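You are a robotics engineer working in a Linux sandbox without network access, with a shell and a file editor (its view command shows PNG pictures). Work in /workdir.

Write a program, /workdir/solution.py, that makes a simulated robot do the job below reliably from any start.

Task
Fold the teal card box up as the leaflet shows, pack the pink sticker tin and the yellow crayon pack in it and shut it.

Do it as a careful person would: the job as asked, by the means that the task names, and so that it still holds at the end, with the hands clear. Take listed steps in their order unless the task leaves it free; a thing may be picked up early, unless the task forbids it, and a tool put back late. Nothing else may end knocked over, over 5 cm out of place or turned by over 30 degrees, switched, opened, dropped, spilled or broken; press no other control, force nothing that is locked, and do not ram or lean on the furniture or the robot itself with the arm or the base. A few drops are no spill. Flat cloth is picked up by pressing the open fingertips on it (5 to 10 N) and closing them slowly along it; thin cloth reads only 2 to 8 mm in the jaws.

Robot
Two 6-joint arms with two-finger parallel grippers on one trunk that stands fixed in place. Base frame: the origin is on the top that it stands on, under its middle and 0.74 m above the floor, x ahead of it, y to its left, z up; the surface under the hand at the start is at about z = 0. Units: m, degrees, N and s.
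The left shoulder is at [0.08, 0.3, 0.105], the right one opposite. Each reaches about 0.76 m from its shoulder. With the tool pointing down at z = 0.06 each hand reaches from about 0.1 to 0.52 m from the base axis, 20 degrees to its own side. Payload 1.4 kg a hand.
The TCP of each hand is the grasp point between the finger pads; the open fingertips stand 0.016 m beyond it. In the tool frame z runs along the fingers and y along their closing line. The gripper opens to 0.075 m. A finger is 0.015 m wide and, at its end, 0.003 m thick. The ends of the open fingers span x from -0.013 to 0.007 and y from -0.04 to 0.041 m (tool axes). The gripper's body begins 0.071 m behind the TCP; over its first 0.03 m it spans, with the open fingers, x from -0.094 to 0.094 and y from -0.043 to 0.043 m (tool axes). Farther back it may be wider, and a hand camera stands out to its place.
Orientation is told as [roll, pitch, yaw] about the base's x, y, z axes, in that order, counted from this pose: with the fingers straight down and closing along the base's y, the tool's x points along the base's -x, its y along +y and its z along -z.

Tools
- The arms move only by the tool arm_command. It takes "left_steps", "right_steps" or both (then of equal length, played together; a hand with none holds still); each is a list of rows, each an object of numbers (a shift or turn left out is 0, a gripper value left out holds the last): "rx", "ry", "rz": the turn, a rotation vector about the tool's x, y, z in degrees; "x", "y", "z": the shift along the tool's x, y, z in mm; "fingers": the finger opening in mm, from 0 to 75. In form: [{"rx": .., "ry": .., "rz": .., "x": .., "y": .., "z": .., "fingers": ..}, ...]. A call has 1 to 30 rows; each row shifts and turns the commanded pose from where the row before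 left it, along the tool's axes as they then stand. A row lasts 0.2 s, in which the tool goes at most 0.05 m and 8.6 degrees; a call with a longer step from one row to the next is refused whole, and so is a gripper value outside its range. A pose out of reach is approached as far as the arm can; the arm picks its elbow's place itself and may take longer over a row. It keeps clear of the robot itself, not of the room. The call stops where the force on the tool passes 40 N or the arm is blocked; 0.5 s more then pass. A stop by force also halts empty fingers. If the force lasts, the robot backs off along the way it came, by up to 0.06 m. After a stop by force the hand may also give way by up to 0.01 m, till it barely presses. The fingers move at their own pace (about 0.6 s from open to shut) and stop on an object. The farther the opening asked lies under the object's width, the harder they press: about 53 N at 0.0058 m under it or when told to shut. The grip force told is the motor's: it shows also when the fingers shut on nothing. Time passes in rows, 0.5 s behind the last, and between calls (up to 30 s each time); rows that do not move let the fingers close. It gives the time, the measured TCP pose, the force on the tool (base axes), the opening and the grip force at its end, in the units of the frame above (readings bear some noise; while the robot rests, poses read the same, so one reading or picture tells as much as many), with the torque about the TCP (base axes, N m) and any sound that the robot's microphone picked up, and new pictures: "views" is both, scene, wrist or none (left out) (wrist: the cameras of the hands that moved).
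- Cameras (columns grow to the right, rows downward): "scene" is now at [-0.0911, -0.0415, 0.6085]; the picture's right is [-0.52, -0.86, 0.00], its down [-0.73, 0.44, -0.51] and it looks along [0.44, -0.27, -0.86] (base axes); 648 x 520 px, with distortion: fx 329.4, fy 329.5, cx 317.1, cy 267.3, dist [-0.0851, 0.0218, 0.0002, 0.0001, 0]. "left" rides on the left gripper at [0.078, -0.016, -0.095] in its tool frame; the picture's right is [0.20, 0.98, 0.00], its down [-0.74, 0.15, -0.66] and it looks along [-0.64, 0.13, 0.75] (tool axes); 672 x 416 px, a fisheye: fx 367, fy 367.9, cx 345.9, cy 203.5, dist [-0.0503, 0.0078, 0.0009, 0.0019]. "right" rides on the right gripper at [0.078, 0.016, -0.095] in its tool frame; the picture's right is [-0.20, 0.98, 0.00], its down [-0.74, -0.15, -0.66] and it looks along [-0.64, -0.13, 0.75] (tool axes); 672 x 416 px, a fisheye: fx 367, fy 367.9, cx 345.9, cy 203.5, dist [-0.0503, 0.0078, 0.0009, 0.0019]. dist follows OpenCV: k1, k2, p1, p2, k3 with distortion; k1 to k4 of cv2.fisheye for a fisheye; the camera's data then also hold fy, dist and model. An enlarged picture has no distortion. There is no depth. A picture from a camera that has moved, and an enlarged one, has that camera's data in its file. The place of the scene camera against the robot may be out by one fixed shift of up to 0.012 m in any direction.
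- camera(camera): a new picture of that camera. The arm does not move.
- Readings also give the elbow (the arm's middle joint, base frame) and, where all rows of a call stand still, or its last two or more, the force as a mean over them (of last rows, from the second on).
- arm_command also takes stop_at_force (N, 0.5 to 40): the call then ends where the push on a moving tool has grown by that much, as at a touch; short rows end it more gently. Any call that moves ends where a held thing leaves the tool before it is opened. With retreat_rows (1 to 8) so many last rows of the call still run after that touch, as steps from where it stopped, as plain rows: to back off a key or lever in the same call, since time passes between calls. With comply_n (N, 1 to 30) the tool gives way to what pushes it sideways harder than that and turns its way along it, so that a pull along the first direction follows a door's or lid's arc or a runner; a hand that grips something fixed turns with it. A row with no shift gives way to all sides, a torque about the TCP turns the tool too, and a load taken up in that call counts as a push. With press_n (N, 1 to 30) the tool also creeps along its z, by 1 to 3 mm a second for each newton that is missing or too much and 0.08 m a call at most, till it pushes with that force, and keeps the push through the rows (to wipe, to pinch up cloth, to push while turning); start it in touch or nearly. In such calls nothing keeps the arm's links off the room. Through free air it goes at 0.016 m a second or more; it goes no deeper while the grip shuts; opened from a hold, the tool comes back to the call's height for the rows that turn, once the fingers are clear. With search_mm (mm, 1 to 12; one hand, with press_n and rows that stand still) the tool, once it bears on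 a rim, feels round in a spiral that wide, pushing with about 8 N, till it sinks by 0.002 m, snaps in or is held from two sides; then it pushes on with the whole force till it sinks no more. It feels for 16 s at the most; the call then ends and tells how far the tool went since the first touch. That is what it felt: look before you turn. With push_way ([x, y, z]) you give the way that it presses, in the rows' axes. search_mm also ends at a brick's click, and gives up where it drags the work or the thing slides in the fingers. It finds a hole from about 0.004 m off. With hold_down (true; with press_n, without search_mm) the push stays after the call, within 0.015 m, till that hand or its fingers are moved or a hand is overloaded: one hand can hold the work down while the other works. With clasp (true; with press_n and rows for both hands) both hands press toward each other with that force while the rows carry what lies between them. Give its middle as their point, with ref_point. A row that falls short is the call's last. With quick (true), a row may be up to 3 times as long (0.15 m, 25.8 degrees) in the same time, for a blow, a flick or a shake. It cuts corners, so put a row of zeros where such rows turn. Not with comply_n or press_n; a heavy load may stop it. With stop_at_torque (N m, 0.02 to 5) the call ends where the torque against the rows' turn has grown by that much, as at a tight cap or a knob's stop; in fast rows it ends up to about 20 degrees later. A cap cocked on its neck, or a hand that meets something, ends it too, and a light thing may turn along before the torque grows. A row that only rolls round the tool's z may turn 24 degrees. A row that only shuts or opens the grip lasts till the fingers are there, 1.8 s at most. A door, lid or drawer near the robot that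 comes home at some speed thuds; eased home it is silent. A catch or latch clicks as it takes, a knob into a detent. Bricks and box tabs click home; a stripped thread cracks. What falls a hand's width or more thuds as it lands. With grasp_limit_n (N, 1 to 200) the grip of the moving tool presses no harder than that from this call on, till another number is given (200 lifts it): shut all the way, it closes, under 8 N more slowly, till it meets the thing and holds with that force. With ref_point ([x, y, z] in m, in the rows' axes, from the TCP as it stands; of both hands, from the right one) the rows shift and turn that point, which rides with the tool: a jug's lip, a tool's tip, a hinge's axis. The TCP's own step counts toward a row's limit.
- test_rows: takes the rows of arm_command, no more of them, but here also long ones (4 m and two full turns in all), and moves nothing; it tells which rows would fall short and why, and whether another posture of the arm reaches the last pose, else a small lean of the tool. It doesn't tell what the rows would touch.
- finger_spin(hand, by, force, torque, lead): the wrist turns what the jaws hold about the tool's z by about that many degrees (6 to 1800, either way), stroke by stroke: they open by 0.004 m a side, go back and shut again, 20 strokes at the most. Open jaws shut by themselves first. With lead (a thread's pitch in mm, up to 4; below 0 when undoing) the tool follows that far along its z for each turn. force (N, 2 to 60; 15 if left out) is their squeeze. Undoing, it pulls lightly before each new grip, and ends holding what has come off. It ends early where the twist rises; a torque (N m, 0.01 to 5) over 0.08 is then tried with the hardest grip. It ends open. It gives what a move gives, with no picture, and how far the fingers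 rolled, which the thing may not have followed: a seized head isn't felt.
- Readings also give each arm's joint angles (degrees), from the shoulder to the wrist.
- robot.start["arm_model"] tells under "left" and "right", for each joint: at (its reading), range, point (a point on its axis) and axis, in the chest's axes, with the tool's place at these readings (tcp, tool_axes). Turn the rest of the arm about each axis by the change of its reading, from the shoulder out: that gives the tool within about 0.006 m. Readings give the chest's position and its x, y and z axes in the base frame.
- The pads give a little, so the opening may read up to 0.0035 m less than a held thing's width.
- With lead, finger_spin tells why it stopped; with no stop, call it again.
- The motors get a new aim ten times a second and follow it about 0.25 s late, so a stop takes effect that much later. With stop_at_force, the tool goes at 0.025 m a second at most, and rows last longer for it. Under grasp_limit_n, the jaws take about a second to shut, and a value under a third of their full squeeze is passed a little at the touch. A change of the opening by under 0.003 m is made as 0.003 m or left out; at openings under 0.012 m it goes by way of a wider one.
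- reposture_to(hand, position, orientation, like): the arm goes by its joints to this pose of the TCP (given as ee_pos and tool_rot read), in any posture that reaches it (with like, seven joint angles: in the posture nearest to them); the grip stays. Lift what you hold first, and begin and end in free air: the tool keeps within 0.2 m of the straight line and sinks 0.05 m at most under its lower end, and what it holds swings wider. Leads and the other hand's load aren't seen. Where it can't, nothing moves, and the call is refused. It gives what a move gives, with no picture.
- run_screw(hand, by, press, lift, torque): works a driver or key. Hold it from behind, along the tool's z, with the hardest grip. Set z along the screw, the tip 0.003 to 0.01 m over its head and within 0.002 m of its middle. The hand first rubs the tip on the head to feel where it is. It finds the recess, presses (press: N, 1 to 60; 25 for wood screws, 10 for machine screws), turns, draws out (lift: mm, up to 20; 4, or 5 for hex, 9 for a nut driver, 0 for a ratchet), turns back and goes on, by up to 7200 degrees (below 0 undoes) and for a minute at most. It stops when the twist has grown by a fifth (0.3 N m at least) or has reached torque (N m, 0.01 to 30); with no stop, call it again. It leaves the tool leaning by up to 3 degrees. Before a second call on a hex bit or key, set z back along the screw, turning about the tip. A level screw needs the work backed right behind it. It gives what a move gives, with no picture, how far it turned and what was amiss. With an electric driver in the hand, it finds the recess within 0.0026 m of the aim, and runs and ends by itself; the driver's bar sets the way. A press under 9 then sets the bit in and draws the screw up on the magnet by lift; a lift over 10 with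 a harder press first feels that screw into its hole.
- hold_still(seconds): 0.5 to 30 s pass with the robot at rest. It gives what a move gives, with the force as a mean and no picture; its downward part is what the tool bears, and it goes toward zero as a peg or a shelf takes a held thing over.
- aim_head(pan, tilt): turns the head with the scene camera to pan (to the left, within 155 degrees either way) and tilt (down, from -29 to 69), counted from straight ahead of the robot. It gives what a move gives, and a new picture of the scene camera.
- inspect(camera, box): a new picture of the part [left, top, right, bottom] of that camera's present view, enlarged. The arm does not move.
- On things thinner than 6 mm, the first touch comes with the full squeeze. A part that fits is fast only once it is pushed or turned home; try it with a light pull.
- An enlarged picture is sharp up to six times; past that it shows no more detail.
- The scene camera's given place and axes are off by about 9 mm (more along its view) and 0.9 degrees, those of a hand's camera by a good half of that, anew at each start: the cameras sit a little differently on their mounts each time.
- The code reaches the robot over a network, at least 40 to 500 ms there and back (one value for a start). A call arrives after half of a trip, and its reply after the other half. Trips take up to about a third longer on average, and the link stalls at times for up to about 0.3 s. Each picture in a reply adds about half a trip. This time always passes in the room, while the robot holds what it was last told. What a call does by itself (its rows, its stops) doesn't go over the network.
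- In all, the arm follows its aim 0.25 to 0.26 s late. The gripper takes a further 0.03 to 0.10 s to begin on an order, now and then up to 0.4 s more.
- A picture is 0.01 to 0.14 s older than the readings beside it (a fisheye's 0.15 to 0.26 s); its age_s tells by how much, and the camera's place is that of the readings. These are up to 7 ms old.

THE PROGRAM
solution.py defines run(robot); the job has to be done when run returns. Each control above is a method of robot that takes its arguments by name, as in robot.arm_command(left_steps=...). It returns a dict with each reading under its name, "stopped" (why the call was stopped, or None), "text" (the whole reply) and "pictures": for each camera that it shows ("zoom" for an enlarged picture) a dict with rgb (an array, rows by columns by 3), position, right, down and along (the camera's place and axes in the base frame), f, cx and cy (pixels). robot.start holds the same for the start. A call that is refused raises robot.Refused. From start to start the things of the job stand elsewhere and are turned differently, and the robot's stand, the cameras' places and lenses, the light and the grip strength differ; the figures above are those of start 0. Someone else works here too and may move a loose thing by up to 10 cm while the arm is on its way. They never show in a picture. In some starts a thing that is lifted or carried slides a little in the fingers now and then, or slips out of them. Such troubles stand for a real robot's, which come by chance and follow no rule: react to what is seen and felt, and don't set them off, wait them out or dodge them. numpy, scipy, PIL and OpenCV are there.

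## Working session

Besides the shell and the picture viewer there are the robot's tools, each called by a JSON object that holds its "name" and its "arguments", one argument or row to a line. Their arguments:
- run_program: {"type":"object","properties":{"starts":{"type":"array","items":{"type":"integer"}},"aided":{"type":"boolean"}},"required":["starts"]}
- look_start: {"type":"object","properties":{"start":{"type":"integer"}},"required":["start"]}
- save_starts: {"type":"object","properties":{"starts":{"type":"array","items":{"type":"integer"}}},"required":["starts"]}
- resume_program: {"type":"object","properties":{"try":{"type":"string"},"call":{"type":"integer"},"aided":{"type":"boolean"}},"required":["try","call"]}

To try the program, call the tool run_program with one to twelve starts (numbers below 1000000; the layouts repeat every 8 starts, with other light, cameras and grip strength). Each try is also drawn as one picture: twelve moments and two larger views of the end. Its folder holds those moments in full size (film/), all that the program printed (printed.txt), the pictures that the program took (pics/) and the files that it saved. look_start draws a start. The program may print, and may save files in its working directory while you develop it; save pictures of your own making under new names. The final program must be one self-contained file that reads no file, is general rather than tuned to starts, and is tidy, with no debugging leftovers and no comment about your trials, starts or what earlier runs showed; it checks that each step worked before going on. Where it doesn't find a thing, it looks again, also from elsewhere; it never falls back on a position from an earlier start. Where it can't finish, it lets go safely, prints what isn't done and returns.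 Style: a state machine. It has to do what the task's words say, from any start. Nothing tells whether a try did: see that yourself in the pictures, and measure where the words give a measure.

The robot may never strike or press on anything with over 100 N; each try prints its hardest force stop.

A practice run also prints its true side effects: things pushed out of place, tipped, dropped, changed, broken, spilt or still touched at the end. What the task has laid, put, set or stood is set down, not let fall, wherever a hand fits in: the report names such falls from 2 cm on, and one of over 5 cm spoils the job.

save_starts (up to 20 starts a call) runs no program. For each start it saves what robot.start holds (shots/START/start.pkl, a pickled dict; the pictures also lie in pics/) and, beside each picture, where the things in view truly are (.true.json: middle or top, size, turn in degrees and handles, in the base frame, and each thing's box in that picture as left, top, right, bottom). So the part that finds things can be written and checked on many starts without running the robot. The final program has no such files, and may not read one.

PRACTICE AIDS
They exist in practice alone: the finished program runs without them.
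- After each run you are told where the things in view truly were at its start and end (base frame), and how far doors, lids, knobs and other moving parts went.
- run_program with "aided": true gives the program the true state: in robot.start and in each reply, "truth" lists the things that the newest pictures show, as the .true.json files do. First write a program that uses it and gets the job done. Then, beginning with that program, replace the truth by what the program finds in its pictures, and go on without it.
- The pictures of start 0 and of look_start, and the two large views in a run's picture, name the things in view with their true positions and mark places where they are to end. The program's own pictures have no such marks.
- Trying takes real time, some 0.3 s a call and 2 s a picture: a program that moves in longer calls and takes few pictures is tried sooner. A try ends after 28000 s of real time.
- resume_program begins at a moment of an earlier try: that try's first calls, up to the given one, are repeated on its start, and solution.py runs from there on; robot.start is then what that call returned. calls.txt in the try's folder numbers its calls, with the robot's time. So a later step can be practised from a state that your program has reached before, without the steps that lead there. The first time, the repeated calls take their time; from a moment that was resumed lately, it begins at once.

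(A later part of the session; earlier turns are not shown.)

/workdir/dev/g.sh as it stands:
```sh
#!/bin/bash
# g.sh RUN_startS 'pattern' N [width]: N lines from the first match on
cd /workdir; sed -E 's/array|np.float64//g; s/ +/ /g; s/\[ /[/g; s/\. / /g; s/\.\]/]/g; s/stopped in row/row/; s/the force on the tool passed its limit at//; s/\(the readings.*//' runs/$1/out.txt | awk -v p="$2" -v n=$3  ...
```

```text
truly, at the end (base frame, m): teal card box middle [0.369, -0.338, 0.013], turned 18.0 degrees; pink sticker tin middle [0.486, -0.379, 0.009], turned 18.0 degrees; teal card box inside top [0.368, -0.336, 0.014], turned 18.0 degrees; yellow crayon pack middle [0.335, -0.414, 0.008], turned 14.0 degrees; teal card box left side middle [0.28, -0.362, 0.042], turned to 89.5 degrees (shut 90.0, open 0.0); teal card box left front ear middle [0.332, -0.427, 0.052], turned to 89.6 degrees (shut 90.0, open 0.0); teal card box wall top middle [0.39, -0.404, 0.082], turned to 80.4 degrees (shut 90.0, open 0.0); teal card box inner wall middle [0.391, -0.404, 0.053], turned to 98.8 degrees (shut 90.0, open 0.0); teal card box front wall middle [0.393, -0.411, 0.053], turned to 89.6 degrees (shut 90.0, open 0.0); teal card box left back ear middle [0.285, -0.281, 0.031], turned to 93.4 degrees (shut 90.0, open 0.0); teal card box right front ear middle [0.451, -0.388, 0.053], turned to 89.6 degrees (shut 90.0, open 0.0); teal card box left lid wing middle [0.225, -0.174, 0.069], turned to 92.5 degrees (shut 90.0, open 0.0); teal card box back wall middle [0.335, -0.234, 0.008], turned to 21.1 degrees (shut 90.0, open 0.0); teal card box right side middle [0.455, -0.305, 0.042], turned to 88.7 degrees (shut 90.0, open 0.0); teal card box right back ear middle [0.402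, -0.238, 0.031], turned to 83.6 degrees (shut 90.0, open 0.0); teal card box lid middle [0.305, -0.141, 0.047], turned to 11.7 degrees (shut 90.0, open 0.0)
truly, parts that move: teal card box right back ear turns from 90 (shut) to 0 (open) degrees: 0 at the start, -78.8 to 172 on the way, 83.6 at the end; teal card box right lid wing turns from 90 (shut) to 0 (open) degrees: 0 at the start, 0 to 172 on the way, 93.4 at the end; teal card box right side turns from 90 (shut) to 0 (open) degrees: -0 at the start, -0 to 161.4 on the way, 88.7 at the end; teal card box back wall turns from 90 (shut) to 0 (open) degrees: -0 at the start, -1.5 to 64.8 on the way, 21.1 at the end; teal card box lid turns from 90 (shut) to 0 (open) degrees: 0 at the start, -9.8 to 35.3 on the way, 11.7 at the end; teal card box right front ear turns from 90 (shut) to 0 (open) degrees: -0 at the start, -78.8 to 158.3 on the way, 89.6 at the end; teal card box lid flap turns from 90 (shut) to 0 (open) degrees: 0 at the start, 0 to 103.2 on the way, 52.6 at the end; teal card box inner wall turns from 90 (shut) to 0 (open) degrees: -0 at the start, -0 to 128.2 on the way, 98.8 at the end
raise_back_wall: no clear way for the left arm
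recover: the box is not made out
recover: dev time limit
Not done: raise back wall, pack, shut

start 69: the program ran to its end; ended at 1496 s after 638 calls; force stops 0; side effects: none; picture: runs/099_start69/film.png
truly, at the start (base frame, m): teal card box middle [0.184, -0.14, 0.002], turned -8.0 degrees; pink sticker tin middle [0.042, -0.456, 0.009], turned -19.0 degrees; teal card box inside top [0.184, -0.138, 0.003], turned -8.0 degrees; yellow crayon pack middle [0.234, -0.498, 0.008], turned -28.0 degrees; teal card box lid flap middle [0.231, 0.174, 0.002], turned to 0.0 degrees (shut 90.0, open 0.0); teal card box inner wall middle [0.159, -0.313, 0.002], turned to -0.0 degrees (shut 90.0, open 0.0); teal card box right lid wing middle [0.325, 0.062, 0.002], turned to 0.0 degrees (shut 90.0, open 0.0); teal card box wall top middle [0.163, -0.281, 0.002], turned to -0.0 degrees (shut 90.0, open 0.0); teal card box lid middle [0.216, 0.074, 0.002], turned to 0.0 degrees (shut 90.0, open 0.0); teal card box front wall middle [0.168, -0.249, 0.002], turned to -0.0 degrees (shut 90.0, open 0.0); teal card box right front ear middle [0.288, -0.264, 0.002], turned to -0.0 degrees (shut 90.0, open 0.0); teal card box left front ear middle [0.049, -0.228, 0.002], turned to -0.0 degrees (shut 90.0, open 0.0); teal card box left lid wing middle [0.108, 0.094, 0.002], turned to 0.0 degrees (shut 90.0, open 0.0); teal card box right back ear middle [0.319, -0.051, 0.002], turned to 0.0 degrees (shut 90.0, open 0.0); card box leaflet middle [0.527, -0.08, 0.133], turned -83.0 degrees; teal card box back wall middle [0.2, -0.03, 0.002], turned to -0.0 degrees (shut 90.0, open 0.0)
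truly, at the end (base frame, m): teal card box middle [0.224, -0.005, 0.002], turned -25.0 degrees; teal card box left back ear middle [0.2, 0.093, 0.031], turned to 89.6 degrees (shut 90.0, open 0.0); teal card box wall top middle [0.192, -0.076, 0.06], turned to 87.6 degrees (shut 90.0, open 0.0); teal card box back wall middle [0.259, 0.071, 0.031], turned to 87.9 degrees (shut 90.0, open 0.0); teal card box front wall middle [0.19, -0.079, 0.031], turned to 89.5 degrees (shut 90.0, open 0.0); teal card box inner wall middle [0.193, -0.072, 0.031], turned to 91.6 degrees (shut 90.0, open 0.0); teal card box lid flap middle [0.195, -0.068, 0.035], turned to 87.6 degrees (shut 90.0, open 0.0); teal card box right back ear middle [0.314, 0.041, 0.031], turned to 89.6 degrees (shut 90.0, open 0.0); teal card box right side middle [0.308, -0.043, 0.031], turned to 89.3 degrees (shut 90.0, open 0.0); teal card box right lid wing middle [0.303, -0.036, 0.037], turned to 96.8 degrees (shut 90.0, open 0.0); teal card box left front ear middle [0.135, -0.05, 0.031], turned to 89.6 degrees (shut 90.0, open 0.0); teal card box left lid wing middle [0.148, 0.034, 0.037], turned to 94.6 degrees (shut 90.0, open 0.0); teal card box lid middle [0.227, 0.002, 0.059], turned to 92.3 degrees (shut 90.0, open 0.0); teal card box left side middle [0.141, 0.034, 0.031], turned to 89.3 degrees (shut 90.0, open 0.0); card box leaflet middle [0.527, -0.08, 0.133], turned -83.0 degrees
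truly, parts that move: teal card box lid flap turns from 90 (shut) to 0 (open) degrees: 0 at the start, 0 to 115.6 on the way, 87.6 at the end; teal card box inner wall turns from 90 (shut) to 0 (open) degrees: -0 at the start, -0.1 to 125.4 on the way, 91.6 at the end; teal card box right lid wing turns from 90 (shut) to 0 (open) degrees: 0 at the start, 0 to 172 on the way, 96.8 at the end; teal card box wall top turns from 90 (shut) to 0 (open) degrees: -0 at the start, -0.6 to 90.6 on the way, 87.6 at the end; teal card box lid turns from 90 (shut) to 0 (open) degrees: 0 at the start, -4.3 to 92.3 on the way, 92.3 at the end; teal card box front wall turns from 90 (shut) to 0 (open) degrees: -0 at the start, -0.2 to 90.5 on the way, 89.5 at the end; teal card box right front ear turns from 90 (shut) to 0 (open) degrees: -0 at the start, -49.5 to 155.5 on the way, 89.6 at the end; teal card box left front ear turns from 90 (shut) to 0 (open) degrees: -0 at the start, -78.9 to 152 on the way, 89.6 at the end
The box is folded, packed and shut.

start 70: the program ran to its end; ended at 1779 s after 659 calls; force stops 1, the hardest at 44 N; side effects: none; picture: runs/099_start70/film.png
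truly, at the start (base frame, m): teal card box middle [0.214, -0.122, 0.002], turned 1.0 degrees; pink sticker tin middle [0.169, -0.439, 0.009], turned 30.0 degrees; teal card box inside top [0.214, -0.12, 0.003], turned 1.0 degrees; yellow crayon pack middle [0.328, -0.404, 0.008], turned 32.0 degrees; teal card box right lid wing middle [0.321, 0.099, 0.002], turned to 0.0 degrees (shut 90.0, open 0.0); teal card box lid flap middle [0.211, 0.196, 0.002], turned to 0.0 degrees (shut 90.0, open 0.0); teal card box lid middle [0.212, 0.095, 0.002], turned to 0.0 degrees (shut 90.0, open 0.0); teal card box right back ear middle [0.334, -0.013, 0.002], turned to 0.0 degrees (shut 90.0, open 0.0); card box leaflet middle [0.515, -0.027, 0.133], turned -98.0 degrees; teal card box left lid wing middle [0.102, 0.097, 0.002], turned to 0.0 degrees (shut 90.0, open 0.0); teal card box back wall middle [0.213, -0.011, 0.002], turned to -0.0 degrees (shut 90.0, open 0.0); teal card box inner wall middle [0.216, -0.297, 0.002], turned to -0.0 degrees (shut 90.0, open 0.0); teal card box wall top middle [0.216, -0.265, 0.002], turned to -0.0 degrees (shut 90.0, open 0.0); teal card box left front ear middle [0.095, -0.231, 0.002], turned to -0.0 degrees (shut 90.0, open 0.0); teal card box right side middle [0.335, -0.12, 0.002], turned to -0.0 degrees (shut 90.0, open 0.0); teal card box front wall middle [0.215, -0.232, 0.002], turned to -0.0 degrees (shut 90.0, open 0.0)
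truly, at the end (base frame, m): teal card box middle [0.22, -0.038, 0.002], turned -20.0 degrees; teal card box inside top [0.221, -0.036, 0.003], turned -20.0 degrees; yellow crayon pack middle [0.185, -0.022, 0.011], turned 71.0 degrees; teal card box wall top middle [0.193, -0.111, 0.06], turned to 80.3 degrees (shut 90.0, open 0.0); teal card box front wall middle [0.192, -0.114, 0.031], turned to 89.6 degrees (shut 90.0, open 0.0); teal card box inner wall middle [0.195, -0.108, 0.032], turned to 98.9 degrees (shut 90.0, open 0.0); teal card box lid flap middle [0.196, -0.104, 0.032], turned to 86.8 degrees (shut 90.0, open 0.0); teal card box right side middle [0.306, -0.069, 0.031], turned to 90.6 degrees (shut 90.0, open 0.0); teal card box right lid wing middle [0.302, -0.063, 0.036], turned to 94.2 degrees (shut 90.0, open 0.0); teal card box left front ear middle [0.135, -0.09, 0.031], turned to 89.6 degrees (shut 90.0, open 0.0); teal card box left back ear middle [0.188, 0.057, 0.031], turned to 89.5 degrees (shut 90.0, open 0.0); teal card box back wall middle [0.248, 0.04, 0.031], turned to 87.9 degrees (shut 90.0, open 0.0); teal card box lid middle [0.222, -0.031, 0.058], turned to 93.1 degrees (shut 90.0, open 0.0); teal card box right back ear middle [0.305, 0.015, 0.03], turned to 89.6 degrees (shut 90.0, open 0.0); teal card box left lid wing middle [0.141, -0.005, 0.036], turned to 94.4 degrees (shut 90.0, open 0.0); teal card box left side middle [0.134, -0.006, 0.031], turned to 89.4 degrees (shut 90.0, open 0.0)
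truly, parts that move: teal card box right lid wing turns from 90 (shut) to 0 (open) degrees: 0 at the start, 0 to 172 on the way, 94.2 at the end; teal card box lid flap turns from 90 (shut) to 0 (open) degrees: 0 at the start, 0 to 112.2 on the way, 86.8 at the end; teal card box lid turns from 90 (shut) to 0 (open) degrees: 0 at the start, -9.4 to 93.1 on the way, 93.1 at the end; teal card box right back ear turns from 90 (shut) to 0 (open) degrees: 0 at the start, -78.7 to 172.1 on the way, 89.6 at the end; teal card box left lid wing turns from 90 (shut) to 0 (open) degrees: 0 at the start, 0 to 172 on the way, 94.4 at the end; teal card box back wall turns from 90 (shut) to 0 (open) degrees: -0 at the start, -2.3 to 90.4 on the way, 87.9 at the end; teal card box inner wall turns from 90 (shut) to 0 (open) degrees: -0 at the start, -0 to 131.2 on the way, 98.9 at the end; teal card box wall top turns from 90 (shut) to 0 (open) degrees: -0 at the start, -0.7 to 82.8 on the way, 80.3 at the end
crease_lid_parts: left arm: stopped in row 8 (left hand): the force on the tool passed its limit at 44 N (the readings are from after the stop); the commanded pose is now the measured one
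The box is folded, packed and shut.

start 72: the program ran to its end; ended at 1731 s after 643 calls; force stops 0; side effects: none; picture: runs/099_start72/film.png
truly, at the start (base frame, m): teal card box middle [0.156, -0.147, 0.002], turned 5.0 degrees; pink sticker tin middle [0.079, -0.51, 0.009], turned -1.0 degrees; teal card box inside top [0.156, -0.145, 0.003], turned 5.0 degrees; yellow crayon pack middle [0.233, -0.492, 0.008], turned -22.0 degrees; teal card box inner wall middle [0.172, -0.321, 0.002], turned to -0.0 degrees (shut 90.0, open 0.0); teal card box wall top middle [0.169, -0.289, 0.002], turned to -0.0 degrees (shut 90.0, open 0.0); teal card box right lid wing middle [0.244, 0.082, 0.002], turned to 0.0 degrees (shut 90.0, open 0.0); teal card box front wall middle [0.166, -0.257, 0.002], turned to -0.0 degrees (shut 90.0, open 0.0); teal card box lid flap middle [0.126, 0.169, 0.002], turned to 0.0 degrees (shut 90.0, open 0.0); teal card box left front ear middle [0.046, -0.265, 0.002], turned to -0.0 degrees (shut 90.0, open 0.0); teal card box right front ear middle [0.286, -0.243, 0.002], turned to -0.0 degrees (shut 90.0, open 0.0); teal card box lid middle [0.136, 0.069, 0.002], turned to 0.0 degrees (shut 90.0, open 0.0); teal card box right back ear middle [0.266, -0.028, 0.002], turned to 0.0 degrees (shut 90.0, open 0.0); teal card box left side middle [0.036, -0.158, 0.002], turned to 0.0 degrees (shut 90.0, open 0.0); teal card box back wall middle [0.145, -0.036, 0.002], turned to -0.0 degrees (shut 90.0, open 0.0); teal card box right side middle [0.276, -0.135, 0.002], turned to -0.0 degrees (shut 90.0, open 0.0)
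truly, at the end (base frame, m): teal card box middle [0.249, 0.001, 0.002], turned -20.0 degrees; pink sticker tin middle [0.286, -0.01, 0.012], turned -110.0 degrees; teal card box inside top [0.25, 0.002, 0.003], turned -20.0 degrees; yellow crayon pack middle [0.216, 0.015, 0.011], turned 70.0 degrees; card box leaflet middle [0.471, -0.211, 0.133], turned -108.0 degrees; teal card box left back ear middle [0.218, 0.096, 0.031], turned to 89.5 degrees (shut 90.0, open 0.0); teal card box back wall middle [0.278, 0.078, 0.031], turned to 87.8 degrees (shut 90.0, open 0.0); teal card box wall top middle [0.222, -0.073, 0.06], turned to 88.7 degrees (shut 90.0, open 0.0); teal card box front wall middle [0.221, -0.076, 0.031], turned to 89.5 degrees (shut 90.0, open 0.0); teal card box inner wall middle [0.224, -0.07, 0.031], turned to 90.6 degrees (shut 90.0, open 0.0); teal card box lid flap middle [0.225, -0.065, 0.037], turned to 88.3 degrees (shut 90.0, open 0.0); teal card box right back ear middle [0.334, 0.053, 0.03], turned to 89.8 degrees (shut 90.0, open 0.0); teal card box left front ear middle [0.164, -0.052, 0.031], turned to 89.6 degrees (shut 90.0, open 0.0); teal card box lid middle [0.252, 0.007, 0.06], turned to 91.5 degrees (shut 90.0, open 0.0); teal card box left lid wing middle [0.17, 0.033, 0.038], turned to 94.1 degrees (shut 90.0, open 0.0); teal card box right side middle [0.335, -0.031, 0.031], turned to 90.4 degrees (shut 90.0, open 0.0)
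truly, parts that move: teal card box inner wall turns from 90 (shut) to 0 (open) degrees: -0 at the start, -0 to 130.5 on the way, 90.6 at the end; teal card box wall top turns from 90 (shut) to 0 (open) degrees: -0 at the start, -0.4 to 91.4 on the way, 88.7 at the end; teal card box right lid wing turns from 90 (shut) to 0 (open) degrees: 0 at the start, 0 to 172 on the way, 92.4 at the end; teal card box front wall turns from 90 (shut) to 0 (open) degrees: -0 at the start, -0.2 to 90.6 on the way, 89.5 at the end; teal card box lid flap turns from 90 (shut) to 0 (open) degrees: 0 at the start, 0 to 114.5 on the way, 88.3 at the end; teal card box left front ear turns from 90 (shut) to 0 (open) degrees: -0 at the start, -78.8 to 164.2 on the way, 89.6 at the end; teal card box right front ear turns from 90 (shut) to 0 (open) degrees: -0 at the start, -74.4 to 159.8 on the way, 89.6 at the end; teal card box lid turns from 90 (shut) to 0 (open) degrees: 0 at the start, -4.1 to 91.5 on the way, 91.5 at the end
pack: the yellow crayon pack is not in the hand
pack: a panel stands otherwise than it seemed
The box is folded, packed and shut.

start 73: the program ran to its end; ended at 1866 s after 777 calls; force stops 0; side effects: none; picture: runs/099_start73/film.png
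truly, at the start (base frame, m): teal card box middle [0.189, 0.108, 0.002], turned 38.0 degrees; pink sticker tin middle [0.04, -0.155, 0.009], turned -18.0 degrees; teal card box inside top [0.188, 0.11, 0.003], turned 38.0 degrees; yellow crayon pack middle [0.303, -0.127, 0.008], turned 34.0 degrees; card box leaflet middle [0.497, 0.256, 0.133], turned -96.0 degrees; teal card box right side middle [0.284, 0.183, 0.002], turned to -0.0 degrees (shut 90.0, open 0.0); teal card box right back ear middle [0.217, 0.267, 0.002], turned to 0.0 degrees (shut 90.0, open 0.0); teal card box right front ear middle [0.35, 0.098, 0.002], turned to -0.0 degrees (shut 90.0, open 0.0); teal card box right lid wing middle [0.139, 0.349, 0.002], turned to 0.0 degrees (shut 90.0, open 0.0); teal card box inner wall middle [0.297, -0.029, 0.002], turned to -0.0 degrees (shut 90.0, open 0.0); teal card box back wall middle [0.12, 0.195, 0.002], turned to -0.0 degrees (shut 90.0, open 0.0); teal card box front wall middle [0.257, 0.021, 0.002], turned to -0.0 degrees (shut 90.0, open 0.0); teal card box wall top middle [0.277, -0.004, 0.002], turned to -0.0 degrees (shut 90.0, open 0.0); teal card box left front ear middle [0.161, -0.051, 0.002], turned to -0.0 degrees (shut 90.0, open 0.0); teal card box lid middle [0.055, 0.278, 0.002], turned to -0.0 degrees (shut 90.0, open 0.0); teal card box left side middle [0.094, 0.034, 0.002], turned to 0.0 degrees (shut 90.0, open 0.0)
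truly, at the end (base frame, m): teal card box middle [0.296, -0.087, 0.002], turned 11.0 degrees; teal card box inside top [0.296, -0.086, 0.003], turned 11.0 degrees; teal card box wall top middle [0.31, -0.164, 0.06], turned to 89.8 degrees (shut 90.0, open 0.0); teal card box left front ear middle [0.249, -0.176, 0.031], turned to 89.6 degrees (shut 90.0, open 0.0); teal card box front wall middle [0.311, -0.168, 0.031], turned to 89.5 degrees (shut 90.0, open 0.0); card box leaflet middle [0.498, 0.256, 0.133], turned -96.0 degrees; teal card box inner wall middle [0.31, -0.161, 0.031], turned to 89.5 degrees (shut 90.0, open 0.0); teal card box lid flap middle [0.309, -0.156, 0.032], turned to 86.6 degrees (shut 90.0, open 0.0); teal card box left side middle [0.206, -0.104, 0.031], turned to 89.9 degrees (shut 90.0, open 0.0); teal card box left lid wing middle [0.211, -0.099, 0.036], turned to 94.1 degrees (shut 90.0, open 0.0); teal card box lid middle [0.295, -0.08, 0.058], turned to 93.3 degrees (shut 90.0, open 0.0); teal card box right lid wing middle [0.378, -0.068, 0.036], turned to 96.9 degrees (shut 90.0, open 0.0); teal card box right side middle [0.386, -0.07, 0.031], turned to 89.9 degrees (shut 90.0, open 0.0); teal card box left back ear middle [0.221, -0.022, 0.031], turned to 89.6 degrees (shut 90.0, open 0.0); teal card box back wall middle [0.281, -0.006, 0.031], turned to 87.9 degrees (shut 90.0, open 0.0); teal card box right back ear middle [0.343, 0.001, 0.031], turned to 89.5 degrees (shut 90.0, open 0.0)
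truly, parts that move: teal card box right side turns from 90 (shut) to 0 (open) degrees: -0 at the start, -0 to 161.6 on the way, 89.9 at the end; teal card box right back ear turns from 90 (shut) to 0 (open) degrees: 0 at the start, -78.8 to 172 on the way, 89.5 at the end; teal card box right front ear turns from 90 (shut) to 0 (open) degrees: -0 at the start, -128.2 to 161.1 on the way, 89.6 at the end; teal card box right lid wing turns from 90 (shut) to 0 (open) degrees: 0 at the start, 0 to 172 on the way, 96.9 at the end; teal card box inner wall turns from 90 (shut) to 0 (open) degrees: -0 at the start, -0 to 127 on the way, 89.5 at the end; teal card box back wall turns from 90 (shut) to 0 (open) degrees: -0 at the start, -1.8 to 90.5 on the way, 87.9 at the end; teal card box front wall turns from 90 (shut) to 0 (open) degrees: -0 at the start, -0.2 to 90.6 on the way, 89.5 at the end; teal card box wall top turns from 90 (shut) to 0 (open) degrees: -0 at the start, -0.8 to 92.3 on the way, 89.8 at the end
make_room: the pink sticker tin has been moved
make_room: the pink sticker tin has been moved
make_room: the pink sticker tin has been moved
make_room: the pink sticker tin has been moved
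make_room: the pink sticker tin has been moved
The box is folded, packed and shut.

start 74: the program ran to its end; ended at 2676 s after 796 calls; force stops 0; side effects: none; picture: runs/099_start74/film.png
truly, at the start (base frame, m): teal card box middle [0.165, 0.125, 0.002], turned 12.0 degrees; pink sticker tin middle [0.037, -0.107, 0.009], turned 11.0 degrees; teal card box inside top [0.165, 0.127, 0.003], turned 12.0 degrees; yellow crayon pack middle [0.219, -0.141, 0.008], turned 6.0 degrees; teal card box right back ear middle [0.261, 0.256, 0.002], turned to 0.0 degrees (shut 90.0, open 0.0); card box leaflet middle [0.459, 0.308, 0.133], turned -76.0 degrees; teal card box right lid wing middle [0.227, 0.363, 0.002], turned to 0.0 degrees (shut 90.0, open 0.0); teal card box right side middle [0.283, 0.15, 0.002], turned to -0.0 degrees (shut 90.0, open 0.0); teal card box back wall middle [0.142, 0.234, 0.002], turned to -0.0 degrees (shut 90.0, open 0.0); teal card box lid middle [0.12, 0.337, 0.002], turned to 0.0 degrees (shut 90.0, open 0.0); teal card box lid flap middle [0.1, 0.436, 0.002], turned to 0.0 degrees (shut 90.0, open 0.0); teal card box right front ear middle [0.305, 0.045, 0.002], turned to -0.0 degrees (shut 90.0, open 0.0); teal card box left lid wing middle [0.013, 0.318, 0.002], turned to 0.0 degrees (shut 90.0, open 0.0); teal card box left back ear middle [0.025, 0.206, 0.002], turned to 0.0 degrees (shut 90.0, open 0.0); teal card box front wall middle [0.188, 0.017, 0.002], turned to -0.0 degrees (shut 90.0, open 0.0); teal card box inner wall middle [0.202, -0.046, 0.002], turned to -0.0 degrees (shut 90.0, open 0.0)
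truly, at the end (base frame, m): teal card box middle [0.165, 0.125, 0.002], turned 12.0 degrees; pink sticker tin middle [0.037, -0.107, 0.009], turned 11.0 degrees; teal card box inside top [0.165, 0.127, 0.003], turned 12.0 degrees; yellow crayon pack middle [0.219, -0.141, 0.008], turned 6.0 degrees; teal card box front wall middle [0.188, 0.017, 0.002], turned to -0.0 degrees (shut 90.0, open 0.0); teal card box wall top middle [0.195, -0.015, 0.002], turned to -0.0 degrees (shut 90.0, open 0.0); teal card box left side middle [0.047, 0.1, 0.002], turned to 0.0 degrees (shut 90.0, open 0.0); teal card box left front ear middle [0.07, -0.005, 0.002], turned to -0.0 degrees (shut 90.0, open 0.0); teal card box right lid wing middle [0.227, 0.363, 0.002], turned to 0.0 degrees (shut 90.0, open 0.0); teal card box inner wall middle [0.202, -0.046, 0.002], turned to -0.0 degrees (shut 90.0, open 0.0); teal card box right front ear middle [0.305, 0.045, 0.002], turned to -0.0 degrees (shut 90.0, open 0.0); teal card box right side middle [0.283, 0.15, 0.002], turned to -0.0 degrees (shut 90.0, open 0.0); teal card box back wall middle [0.142, 0.234, 0.002], turned to -0.0 degrees (shut 90.0, open 0.0); teal card box right back ear middle [0.261, 0.256, 0.002], turned to 0.0 degrees (shut 90.0, open 0.0); card box leaflet middle [0.459, 0.308, 0.133], turned -76.0 degrees; teal card box lid middle [0.12, 0.337, 0.002], turned to 0.0 degrees (shut 90.0, open 0.0)
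truly, parts that move: teal card box right back ear turns from 90 (shut) to 0 (open) degrees: 0 at the start, 0 to 0 on the way, 0 at the end; teal card box right lid wing turns from 90 (shut) to 0 (open) degrees: 0 at the start, 0 to 0 on the way, 0 at the end; teal card box right side turns from 90 (shut) to 0 (open) degrees: -0 at the start, -0 to -0 on the way, -0 at the end; teal card box back wall turns from 90 (shut) to 0 (open) degrees: -0 at the start, -0 to -0 on the way, -0 at the end; teal card box lid turns from 90 (shut) to 0 (open) degrees: 0 at the start, 0 to 0 on the way, 0 at the end; teal card box lid flap turns from 90 (shut) to 0 (open) degrees: 0 at the start, 0 to 0 on the way, 0 at the end; teal card box right front ear turns from 90 (shut) to 0 (open) degrees: -0 at the start, -0 to -0 on the way, -0 at the end; teal card box left lid wing turns from 90 (shut) to 0 (open) degrees: 0 at the start, 0 to 0 on the way, 0 at the end
get_ready: the fingertips are not seen
get_ready: the fingertips are not seen
get_ready: the fingertips are not seen
get_ready: the fingertips are not seen
get_ready: the fingertips are not seen
get_ready: the fingertips are not seen
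get_ready: the fingertips are not seen
get_ready: the fingertips are not seen
get_ready: the fingertips are not seen
get_ready: the fingertips are not seen
get_ready: the fingertips are not seen
get_ready: the fingertips are not seen
get_ready: the fingertips are not seen
get_ready: the fingertips are not seen
get_ready: the fingertips are not seen
get_ready: the fingertips are not seen
get_ready: the fingertips are not seen
get_ready: the fingertips are not seen
get_ready: the fingertips are not seen
get_ready: the fingertips are not seen
get_ready: dev time limit
Not done: get ready, make room, fold sides, turn ears, raise front wall, roll inner wall, crease lid parts, raise back wall, pack, shut

start 75: the program ran to its end; ended at 2048 s after 834 calls; force stops 0; side effects: none; picture: runs/099_start75/film.png
truly, at the start (base frame, m): teal card box middle [0.19, 0.111, 0.002], turned -8.0 degrees; pink sticker tin middle [0.059, -0.168, 0.009], turned 31.0 degrees; teal card box inside top [0.19, 0.113, 0.003], turned -8.0 degrees; yellow crayon pack middle [0.21, -0.225, 0.008], turned 27.0 degrees; card box leaflet middle [0.52, 0.224, 0.133], turned -87.0 degrees; teal card box right lid wing middle [0.329, 0.313, 0.002], turned to 0.0 degrees (shut 90.0, open 0.0); teal card box right back ear middle [0.324, 0.201, 0.002], turned to 0.0 degrees (shut 90.0, open 0.0); teal card box lid middle [0.221, 0.325, 0.002], turned to 0.0 degrees (shut 90.0, open 0.0); teal card box back wall middle [0.206, 0.221, 0.002], turned to -0.0 degrees (shut 90.0, open 0.0); teal card box lid flap middle [0.235, 0.425, 0.002], turned to 0.0 degrees (shut 90.0, open 0.0); teal card box right side middle [0.309, 0.094, 0.002], turned to -0.0 degrees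 (shut 90.0, open 0.0); teal card box left lid wing middle [0.113, 0.344, 0.002], turned to 0.0 degrees (shut 90.0, open 0.0); teal card box right front ear middle [0.294, -0.012, 0.002], turned to -0.0 degrees (shut 90.0, open 0.0); teal card box left back ear middle [0.086, 0.235, 0.002], turned to 0.0 degrees (shut 90.0, open 0.0); teal card box inner wall middle [0.165, -0.062, 0.002], turned to -0.0 degrees (shut 90.0, open 0.0); teal card box wall top middle [0.17, -0.03, 0.002], turned to -0.0 degrees (shut 90.0, open 0.0)
truly, at the end (base frame, m): teal card box middle [0.292, -0.08, 0.002], turned -7.0 degrees; pink sticker tin middle [0.259, -0.061, 0.012], turned 84.0 degrees; teal card box inside top [0.293, -0.078, 0.003], turned -7.0 degrees; yellow crayon pack middle [0.33, -0.078, 0.011], turned 83.0 degrees; teal card box wall top middle [0.283, -0.158, 0.06], turned to 81.2 degrees (shut 90.0, open 0.0); teal card box front wall middle [0.283, -0.161, 0.031], turned to 89.6 degrees (shut 90.0, open 0.0); teal card box inner wall middle [0.284, -0.154, 0.032], turned to 98.0 degrees (shut 90.0, open 0.0); teal card box lid flap middle [0.284, -0.15, 0.033], turned to 87.2 degrees (shut 90.0, open 0.0); teal card box left front ear middle [0.221, -0.151, 0.031], turned to 89.6 degrees (shut 90.0, open 0.0); card box leaflet middle [0.521, 0.224, 0.133], turned -87.0 degrees; teal card box lid middle [0.293, -0.073, 0.059], turned to 92.7 degrees (shut 90.0, open 0.0); teal card box right lid wing middle [0.377, -0.086, 0.036], turned to 95.6 degrees (shut 90.0, open 0.0); teal card box right side middle [0.383, -0.091, 0.031], turned to 90.7 degrees (shut 90.0, open 0.0); teal card box left lid wing middle [0.208, -0.066, 0.036], turned to 94.9 degrees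 (shut 90.0, open 0.0); teal card box left side middle [0.201, -0.069, 0.031], turned to 89.6 degrees (shut 90.0, open 0.0); teal card box left back ear middle [0.24, 0.005, 0.031], turned to 89.5 degrees (shut 90.0, open 0.0)
truly, parts that move: teal card box right lid wing turns from 90 (shut) to 0 (open) degrees: 0 at the start, 0 to 172 on the way, 95.6 at the end; teal card box right back ear turns from 90 (shut) to 0 (open) degrees: 0 at the start, -78.9 to 172 on the way, 89.5 at the end; teal card box lid turns from 90 (shut) to 0 (open) degrees: 0 at the start, -13.8 to 92.7 on the way, 92.7 at the end; teal card box back wall turns from 90 (shut) to 0 (open) degrees: -0 at the start, -3.3 to 90.5 on the way, 87.9 at the end; teal card box lid flap turns from 90 (shut) to 0 (open) degrees: 0 at the start, 0 to 108.3 on the way, 87.2 at the end; teal card box right side turns from 90 (shut) to 0 (open) degrees: -0 at the start, -0 to 161.7 on the way, 90.7 at the end; teal card box left lid wing turns from 90 (shut) to 0 (open) degrees: 0 at the start, 0 to 172 on the way, 94.9 at the end; teal card box right front ear turns from 90 (shut) to 0 (open) degrees: -0 at the start, -78.9 to 156.4 on the way, 89.6 at the end
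pack: the pink sticker tin is not in the hand
The box is folded, packed and shut.

start 76: the program ran to its end; ended at 1863 s after 707 calls; force stops 0; side effects: none; picture: runs/099_start76/film.png
truly, at the start (base frame, m): teal card box middle [0.175, 0.114, 0.002], turned 18.0 degrees; pink sticker tin middle [0.141, -0.159, 0.009], turned 3.0 degrees; teal card box inside top [0.175, 0.115, 0.003], turned 18.0 degrees; yellow crayon pack middle [0.315, -0.17, 0.008], turned 39.0 degrees; teal card box right back ear middle [0.257, 0.253, 0.002], turned to 0.0 degrees (shut 90.0, open 0.0); teal card box right lid wing middle [0.212, 0.356, 0.002], turned to 0.0 degrees (shut 90.0, open 0.0); teal card box right side middle [0.29, 0.151, 0.002], turned to -0.0 degrees (shut 90.0, open 0.0); teal card box back wall middle [0.141, 0.219, 0.002], turned to -0.0 degrees (shut 90.0, open 0.0); card box leaflet middle [0.49, 0.146, 0.133], turned -71.0 degrees; teal card box lid middle [0.109, 0.32, 0.002], turned to 0.0 degrees (shut 90.0, open 0.0); teal card box right front ear middle [0.323, 0.048, 0.002], turned to -0.0 degrees (shut 90.0, open 0.0); teal card box lid flap middle [0.078, 0.416, 0.002], turned to 0.0 degrees (shut 90.0, open 0.0); teal card box inner wall middle [0.229, -0.053, 0.002], turned to -0.0 degrees (shut 90.0, open 0.0); teal card box left lid wing middle [0.004, 0.289, 0.002], turned to 0.0 degrees (shut 90.0, open 0.0); teal card box left back ear middle [0.028, 0.179, 0.002], turned to 0.0 degrees (shut 90.0, open 0.0); teal card box front wall middle [0.209, 0.008, 0.002], turned to -0.0 degrees (shut 90.0, open 0.0)
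truly, at the end (base frame, m): teal card box middle [0.196, -0.08, 0.002], turned -10.0 degrees; pink sticker tin middle [0.157, -0.069, 0.012], turned 81.0 degrees; teal card box wall top middle [0.182, -0.158, 0.06], turned to 79.6 degrees (shut 90.0, open 0.0); teal card box front wall middle [0.182, -0.161, 0.031], turned to 89.6 degrees (shut 90.0, open 0.0); teal card box inner wall middle [0.183, -0.154, 0.032], turned to 99.6 degrees (shut 90.0, open 0.0); teal card box lid flap middle [0.184, -0.149, 0.031], turned to 86.5 degrees (shut 90.0, open 0.0); teal card box left front ear middle [0.121, -0.147, 0.031], turned to 89.6 degrees (shut 90.0, open 0.0); teal card box right side middle [0.286, -0.096, 0.031], turned to 90.7 degrees (shut 90.0, open 0.0); teal card box right lid wing middle [0.281, -0.091, 0.035], turned to 94.3 degrees (shut 90.0, open 0.0); card box leaflet middle [0.49, 0.146, 0.133], turned -71.0 degrees; teal card box lid middle [0.197, -0.073, 0.058], turned to 93.4 degrees (shut 90.0, open 0.0); teal card box left lid wing middle [0.112, -0.061, 0.035], turned to 93.9 degrees (shut 90.0, open 0.0); teal card box left side middle [0.106, -0.064, 0.031], turned to 89.5 degrees (shut 90.0, open 0.0); teal card box right back ear middle [0.27, -0.015, 0.03], turned to 91.1 degrees (shut 90.0, open 0.0); teal card box back wall middle [0.21, 0.001, 0.031], turned to 88.0 degrees (shut 90.0, open 0.0); teal card box left back ear middle [0.148, 0.007, 0.031], turned to 90.5 degrees (shut 90.0, open 0.0)
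truly, parts that move: teal card box right back ear turns from 90 (shut) to 0 (open) degrees: 0 at the start, -78.8 to 172 on the way, 91.1 at the end; teal card box right lid wing turns from 90 (shut) to 0 (open) degrees: 0 at the start, 0 to 172 on the way, 94.3 at the end; teal card box right side turns from 90 (shut) to 0 (open) degrees: -0 at the start, -0 to 161.5 on the way, 90.7 at the end; teal card box back wall turns from 90 (shut) to 0 (open) degrees: -0 at the start, -2.5 to 90.5 on the way, 88 at the end; teal card box lid turns from 90 (shut) to 0 (open) degrees: 0 at the start, -2.2 to 93.4 on the way, 93.4 at the end; teal card box right front ear turns from 90 (shut) to 0 (open) degrees: -0 at the start, -78.8 to 155 on the way, 89.6 at the end; teal card box lid flap turns from 90 (shut) to 0 (open) degrees: 0 at the start, 0 to 107.7 on the way, 86.5 at the end; teal card box inner wall turns from 90 (shut) to 0 (open) degrees: -0 at the start, -0 to 123.5 on the way, 99.6 at the end
The box is folded, packed and shut.

start 77: the program ran to its end; ended at 1681 s after 710 calls; force stops 0; side effects: none; picture: runs/099_start77/film.png
truly, at the start (base frame, m): teal card box middle [0.184, -0.14, 0.002], turned -8.0 degrees; pink sticker tin middle [0.042, -0.456, 0.009], turned -19.0 degrees; teal card box inside top [0.184, -0.138, 0.003], turned -8.0 degrees; yellow crayon pack middle [0.234, -0.498, 0.008], turned -28.0 degrees; teal card box lid flap middle [0.231, 0.174, 0.002], turned to 0.0 degrees (shut 90.0, open 0.0); teal card box inner wall middle [0.159, -0.313, 0.002], turned to -0.0 degrees (shut 90.0, open 0.0); teal card box right lid wing middle [0.325, 0.062, 0.002], turned to 0.0 degrees (shut 90.0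, open 0.0); teal card box wall top middle [0.163, -0.281, 0.002], turned to -0.0 degrees (shut 90.0, open 0.0); teal card box lid middle [0.216, 0.074, 0.002], turned to 0.0 degrees (shut 90.0, open 0.0); teal card box front wall middle [0.168, -0.249, 0.002], turned to -0.0 degrees (shut 90.0, open 0.0); teal card box right front ear middle [0.288, -0.264, 0.002], turned to -0.0 degrees (shut 90.0, open 0.0); teal card box left front ear middle [0.049, -0.228, 0.002], turned to -0.0 degrees (shut 90.0, open 0.0); teal card box left lid wing middle [0.108, 0.094, 0.002], turned to 0.0 degrees (shut 90.0, open 0.0); teal card box right back ear middle [0.319, -0.051, 0.002], turned to 0.0 degrees (shut 90.0, open 0.0); card box leaflet middle [0.527, -0.08, 0.133], turned -83.0 degrees; teal card box back wall middle [0.2, -0.03, 0.002], turned to -0.0 degrees (shut 90.0, open 0.0)
truly, at the end (base frame, m): teal card box middle [0.252, -0.059, 0.002], turned -22.0 degrees; teal card box inside top [0.253, -0.058, 0.003], turned -22.0 degrees; teal card box wall top middle [0.223, -0.132, 0.06], turned to 85.4 degrees (shut 90.0, open 0.0); teal card box front wall middle [0.222, -0.135, 0.031], turned to 89.5 degrees (shut 90.0, open 0.0); teal card box inner wall middle [0.225, -0.129, 0.031], turned to 93.9 degrees (shut 90.0, open 0.0); teal card box lid flap middle [0.226, -0.125, 0.037], turned to 88.2 degrees (shut 90.0, open 0.0); teal card box left front ear middle [0.165, -0.109, 0.031], turned to 89.6 degrees (shut 90.0, open 0.0); teal card box right side middle [0.338, -0.093, 0.031], turned to 89.2 degrees (shut 90.0, open 0.0); teal card box right lid wing middle [0.334, -0.088, 0.038], turned to 91.7 degrees (shut 90.0, open 0.0); teal card box lid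 middle [0.255, -0.053, 0.06], turned to 91.6 degrees (shut 90.0, open 0.0); teal card box left back ear middle [0.223, 0.037, 0.031], turned to 89.5 degrees (shut 90.0, open 0.0); teal card box back wall middle [0.283, 0.018, 0.031], turned to 87.8 degrees (shut 90.0, open 0.0); teal card box left lid wing middle [0.174, -0.024, 0.038], turned to 93.4 degrees (shut 90.0, open 0.0); teal card box left side middle [0.167, -0.025, 0.031], turned to 89.4 degrees (shut 90.0, open 0.0); card box leaflet middle [0.527, -0.08, 0.133], turned -83.0 degrees; teal card box right back ear middle [0.339, -0.009, 0.031], turned to 89.5 degrees (shut 90.0, open 0.0)
truly, parts that move: teal card box lid flap turns from 90 (shut) to 0 (open) degrees: 0 at the start, 0 to 117 on the way, 88.2 at the end; teal card box inner wall turns from 90 (shut) to 0 (open) degrees: -0 at the start, -0 to 122.8 on the way, 93.9 at the end; teal card box right lid wing turns from 90 (shut) to 0 (open) degrees: 0 at the start, 0 to 172 on the way, 91.7 at the end; teal card box wall top turns from 90 (shut) to 0 (open) degrees: -0 at the start, -0.1 to 88.2 on the way, 85.4 at the end; teal card box lid turns from 90 (shut) to 0 (open) degrees: 0 at the start, -2.1 to 91.6 on the way, 91.6 at the end; teal card box front wall turns from 90 (shut) to 0 (open) degrees: -0 at the start, -0.2 to 90.5 on the way, 89.5 at the end; teal card box right front ear turns from 90 (shut) to 0 (open) degrees: -0 at the start, -49 to 156.1 on the way, 89.6 at the end; teal card box left front ear turns from 90 (shut) to 0 (open) degrees: -0 at the start, -78.7 to 152.9 on the way, 89.6 at the end
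make_room: right arm: row 4 (row 4: the arm would meet the robot's body; short by 0.004 m and 0.0 degrees)
The box is folded, packed and shut.

start 87: the program ran to its end; ended at 1871 s after 772 calls; force stops 0; side effects: none; picture: runs/099_start87/film.png
truly, at the start (base frame, m): teal card box middle [0.261, -0.219, 0.002], turned 52.0 degrees; pink sticker tin middle [0.365, -0.549, 0.009], turned 10.0 degrees; teal card box inside top [0.26, -0.218, 0.003], turned 52.0 degrees; yellow crayon pack middle [0.508, -0.425, 0.008], turned 57.0 degrees; teal card box left front ear middle [0.273, -0.38, 0.002], turned to -0.0 degrees (shut 90.0, open 0.0); teal card box left side middle [0.188, -0.315, 0.002], turned to 0.0 degrees (shut 90.0, open 0.0); teal card box left back ear middle [0.103, -0.249, 0.002], turned to 0.0 degrees (shut 90.0, open 0.0); teal card box front wall middle [0.349, -0.287, 0.002], turned to -0.0 degrees (shut 90.0, open 0.0); card box leaflet middle [0.46, -0.025, 0.133], turned -54.0 degrees; teal card box wall top middle [0.375, -0.307, 0.002], turned to -0.0 degrees (shut 90.0, open 0.0); teal card box right lid wing middle [0.154, 0.002, 0.002], turned to 0.0 degrees (shut 90.0, open 0.0); teal card box inner wall middle [0.4, -0.326, 0.002], turned to -0.0 degrees (shut 90.0, open 0.0); teal card box right back ear middle [0.25, -0.058, 0.002], turned to 0.0 degrees (shut 90.0, open 0.0); teal card box back wall middle [0.174, -0.151, 0.002], turned to -0.0 degrees (shut 90.0, open 0.0); teal card box left lid wing middle [0.021, -0.171, 0.002], turned to 0.0 degrees (shut 90.0, open 0.0); teal card box right side middle [0.335, -0.124, 0.002], turned to -0.0 degrees (shut 90.0, open 0.0)
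truly, at the end (base frame, m): teal card box middle [0.295, -0.216, 0.002], turned 11.0 degrees; teal card box inside top [0.295, -0.214, 0.003], turned 11.0 degrees; teal card box wall top middle [0.31, -0.293, 0.06], turned to 79.7 degrees (shut 90.0, open 0.0); teal card box left front ear middle [0.249, -0.304, 0.031], turned to 89.6 degrees (shut 90.0, open 0.0); teal card box front wall middle [0.311, -0.296, 0.031], turned to 89.6 degrees (shut 90.0, open 0.0); teal card box inner wall middle [0.309, -0.289, 0.032], turned to 99.5 degrees (shut 90.0, open 0.0); teal card box lid flap middle [0.308, -0.285, 0.033], turned to 87.1 degrees (shut 90.0, open 0.0); teal card box right front ear middle [0.371, -0.281, 0.03], turned to 89.6 degrees (shut 90.0, open 0.0); teal card box lid middle [0.294, -0.209, 0.059], turned to 92.7 degrees (shut 90.0, open 0.0); teal card box left lid wing middle [0.212, -0.228, 0.036], turned to 96.5 degrees (shut 90.0, open 0.0); teal card box left side middle [0.205, -0.233, 0.031], turned to 89.4 degrees (shut 90.0, open 0.0); teal card box right lid wing middle [0.378, -0.196, 0.036], turned to 94.1 degrees (shut 90.0, open 0.0); teal card box right side middle [0.385, -0.199, 0.031], turned to 90.2 degrees (shut 90.0, open 0.0); card box leaflet middle [0.463, -0.02, 0.133], turned -53.0 degrees; teal card box left back ear middle [0.219, -0.15, 0.031], turned to 89.5 degrees (shut 90.0, open 0.0); teal card box back wall middle [0.28, -0.135, 0.031], turned to 87.9 degrees (shut 90.0, open 0.0)
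truly, parts that move: teal card box left front ear turns from 90 (shut) to 0 (open) degrees: -0 at the start, -78.7 to 151.8 on the way, 89.6 at the end; teal card box left side turns from 90 (shut) to 0 (open) degrees: 0 at the start, 0 to 161.5 on the way, 89.4 at the end; teal card box left back ear turns from 90 (shut) to 0 (open) degrees: 0 at the start, -78.6 to 172 on the way, 89.5 at the end; teal card box front wall turns from 90 (shut) to 0 (open) degrees: -0 at the start, -2 to 90.5 on the way, 89.6 at the end; teal card box wall top turns from 90 (shut) to 0 (open) degrees: -0 at the start, -4.1 to 97.7 on the way, 79.7 at the end; teal card box right lid wing turns from 90 (shut) to 0 (open) degrees: 0 at the start, 0 to 172 on the way, 94.1 at the end; teal card box inner wall turns from 90 (shut) to 0 (open) degrees: -0 at the start, -0.3 to 111.1 on the way, 99.5 at the end; teal card box right back ear turns from 90 (shut) to 0 (open) degrees: 0 at the start, -78.7 to 172 on the way, 89.7 at the end
pack: the yellow crayon pack is not in the hand
The box is folded, packed and shut.
```

```bash
cd /workdir; grep mount runs/099_start74/out.txt | sed -E 's/ +/ /g' | head -8; echo; grep -h mount runs/099_start{64,66,68,69,70}/out.txt | sed -E 's/ +/ /g'; echo; dev/g.sh 099_start68 '^--|look|MOVE|SLIDE|HITCH|locate|unsure|no way' 400 175 | tail -62
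```

```text
mount left [ 4.2 3.8 -6.6] [-0. -0.3 0. 0.3]
mount right [-0.9 4.9 19.2] [ 0.1 -0.1 -0.3 0.1]
mount left [-0. 0. 0.] [ 0. -0.1 -0. 0.1]
mount right [-0.9 4.8 19.2] [ 0.1 -0.2 -0.2 0.2]
mount left [ 0. 0. -0.2] [ 0. -0. -0. 0.]
mount right [-0.9 4.9 19.2] [ 0.1 -0.1 -0.4 0.1]
mount left [-0. -0. 0.1] [ 0. -0. -0. 0.]
mount right [-0.9 4.9 19.2] [ 0.1 -0.1 -0.4 0.1]

mount left [-1. -1. 4.9] [ 0.1 -0.2 -0.1 0.2]
mount right [-1.4 6.2 -9.3] [-0.2 -0.4 0.2 0.4]
mount left [1.5 0.2 6.2] [ 0.1 0. -0. -0. ]
mount right [-2.2 -2.1 2.6] [ 0. -0. -0. -0.]
mount left [ -0.2 2.3 -15. ] [-0.2 -0. 0.2 0. ]
mount right [ 0.1 -0.7 0.8] [-0. -0.1 0. 0.1]
mount left [-2.4 0.7 1.2] [ 0. -0.1 -0. 0.1]
mount right [4.6 2. 2.5] [ 0. -0.1 0. 0.1]
mount left [ 3. -0.6 -9.9] [-0.1 0.2 0.2 -0.2]
mount right [0.1 2.7 6. ] [ 0. -0. -0. 0.1]

 hold r tip [-54.9 30.2 4 ] lag [0.1 0.2 0 ] F [2.8 -3.9 18.6] gap 0.0 box 342 -160 73 0 
 gripped l tip [87.5 211.2 27.3] lag [-1 0.1 0.9] F [1.3 1.8 -0.1] gap 2.6 box 342 -161 73 0 rlw=89
 up l tip [78.7 160.6 121.7] lag [14.9 31.8 -1.8] F [1.6 4.5 -2.6] gap 4.3 box 361 -170 61 12 rbe=77 rlw=66 rs=88 bw=19 l=27 iw=97 wt=82
 bent l tip [89.1 163.6 87 ] lag [16.6 18 -3.6] F [1.5 0.6 -1.8] gap 3.4 box 354 -171 65 1 rbe=78 rlw=78 rs=88 bw=20 l=23 iw=97 wt=82
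 back l tip [83.9 176 86.6] lag [-0.2 3.8 -1.4] F [2.1 0.5 -3.8] gap 3.6 box 346 -172 68 4 rbe=79 rlw=89 rs=89 bw=19 l=9 iw=97 wt=82
 look 374 0.92 at [345 -172 68] err [11.4 -2 -0.3] wt+8 iw-7 | rbe=79 wt=82 iw=97 l=5 rlw=91 | STATE 636 35m
MOVE [362.4 -171.9 78.6] 2.7
-- Carry lid 20.0 right call 636
 register right 149 0.77 [-2.8 -1.5 0.9]
 gripped r tip [83 0.4 34 ] lag [0.6 0.6 0.5] F [-1.6 0.3 0.4] gap 2.4 box 347 -163 67 0 
 look 428 0.91 at [353 -162 77] err [11 -2.8 -0.3] wt+8 iw-7 | | STATE 646 36m
-- LiftLid lid 4.9 left (1, 85, 0, 16, -1) [-55 0] call 646
 hold r tip [-53 0.7 2.1] lag [1 0.8 0 ] F [2.3 0.1 18.5] gap 0.0 box 353 -163 77 0 
 gripped l tip [87.4 221.3 39.7] lag [-1 0.5 1.2] F [1.3 0.7 0 ] gap 2.6 box 353 -163 77 0 
 up l tip [93.6 128.6 132.9] lag [15.8 16.7 -3.6] F [5.3 8.1 -6.6] gap 3.6 box 360 -164 73 0 rbe=88 rlw=79 bw=64 l=-10 iw=99 wt=80
 bent l tip [93.4 156.4 106.1] lag [16.5 19.9 1 ] F [1.8 1 5.3] gap 3.6 box 360 -165 73 0 rbe=88 rlw=78 bw=27 l=28 iw=99 wt=80
 back l tip [87.1 180 98.2] lag [0.7 5.2 -0.4] F [3.5 2.8 -3.1] gap 3.6 box 356 -167 75 0 rbe=88 rlw=94 bw=32 iw=99 wt=80
 look 403 0.88 at [356 -167 75] err [10.9 -2.4 -0.2] wt+10 iw-9 bw-8 l+10 | rbe=88 bw=20 rlw=94 | STATE 664 37m
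MOVE [326.7 -117.6 79.8] 4.4
-- Carry lid 20.0 right call 664
 register right 150 0.77 [-2.2 -2.2 -0.3]
 gripped r tip [83.2 0.6 33.4] lag [-0.3 0.3 -0.1] F [-0.7 0.4 0.2] gap 2.4 box 357 -159 74 0 
 look 361 0.88 at [317 -109 79] err [11.2 -1.6 -0.5] wt+10 iw-9 bw-3 l+6 | | STATE 674 37m
-- LiftLid lid 8.3 right (-1, 85, 0, 8, -1) [0 0] call 674
 hold l tip [-1.3 1.7 1.4] lag [-1.3 1.8 0.1] F [3.4 1.3 15.9] gap 0.0 box 317 -109 79 0 
 gripped r tip [-87.5 195.7 78.4] lag [0.8 0.3 -0.3] F [-1.2 -0.3 -0.2] gap 2.6 box 316 -109 79 0 llw=90
 up r tip [-91.9 114.3 132.4] lag [-7.6 8.8 -0.9] F [-0.2 2.1 -5.6] gap 3.4 box 317 -110 80 0 bw=65 l=-4 llw=86
 bent r tip [-91.3 138.4 106.4] lag [-7.4 14 1.6] F [-0.2 1.1 5.7] gap 3.4 box 317 -110 80 0 bw=27 l=35 llw=85
 back r tip [-86.3 171.4 98.4] lag [-0.8 2.7 -0.2] F [0.3 -0.2 0.9] gap 3.4 box 317 -110 80 0 bw=28 l=11
 look 383 0.89 at [317 -110 80] err [11.7 -2.3 -0.7] wt+10 iw-9 bw-3 l+4 | bw=24 l=11 | STATE 693 38m
MOVE [304.1 -147.1 10.6] 3.6
-- Carry lid 20.0 right call 693
 register right 158 0.83 [-9.6 -0 5 ]
 gripped r tip [86.5 1 32.7] lag [-0.7 0.3 -0.8] F [0.3 0.4 1 ] gap 2.4 box 314 -105 77 1 
 look 482 0.95 at [307 -132 8] err [11.6 -2.7 -0.3] wt+10 iw-9 | | STATE 703 39m
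-- PushLid lid 4.4 left (0, (124.0), 75, 0, 1) [0 -77] call 703
 hold r tip [-3.6 -70.1 53.3] lag [-3.6 6.9 0.3] F [-0.3 -0.1 5.4] gap 0.0 box 307 -132 8 0 
 pushed l tip [-5 227.3 163.2] lag [-2.9 0.4 3 ] F [-0.8 4 -0.4] gap 0.0 box 366 -335 16 8 rbe=84 bw=31 l=25 lf=70
 unsure 309 0.08
 unsure 273 0.17
 unsure 506 0.63
 unsure 506 0.63
 unsure 506 0.63
 no way left [105.7 89.1 254.2 390.9 227.8 177.6 117.8 147 234.1 106.9 239.4 117.7 236.4 231.1 230.5 112.7 -5.5 -2.9 94.5 -14.7 63 39.9 23.8 102.2]
HITCH raise_back_wall no clear way for the left arm
 unsure 288 0.2
 unsure 300 0.23
 unsure 505 0.63
 unsure 505 0.63
 unsure 505 0.63
 unsure 505 0.63
 look 505 0.63 at [369 -338 18] err [21.1 -14.2 -1.3] rbe-61 lbe-128 wt+10 iw-9 bw-27 l+16 llw+4 | rbe=84 | STATE 759 45m
HITCH recover the box is not made out
 unsure 259 0.09
 unsure 355 0.26
 unsure 261 0.38
 unsure 261 0.38
 unsure 261 0.38
 unsure 261 0.38
HITCH recover dev time limit
STOPPED call 782 [[20.8, -1.8, 0.0, 53.8, 88.2, 20.0, -52.4], [1.4, -1.3, 1.9]] ['give_up:2424', 'let_go:2250']
END cpu 375 s
```

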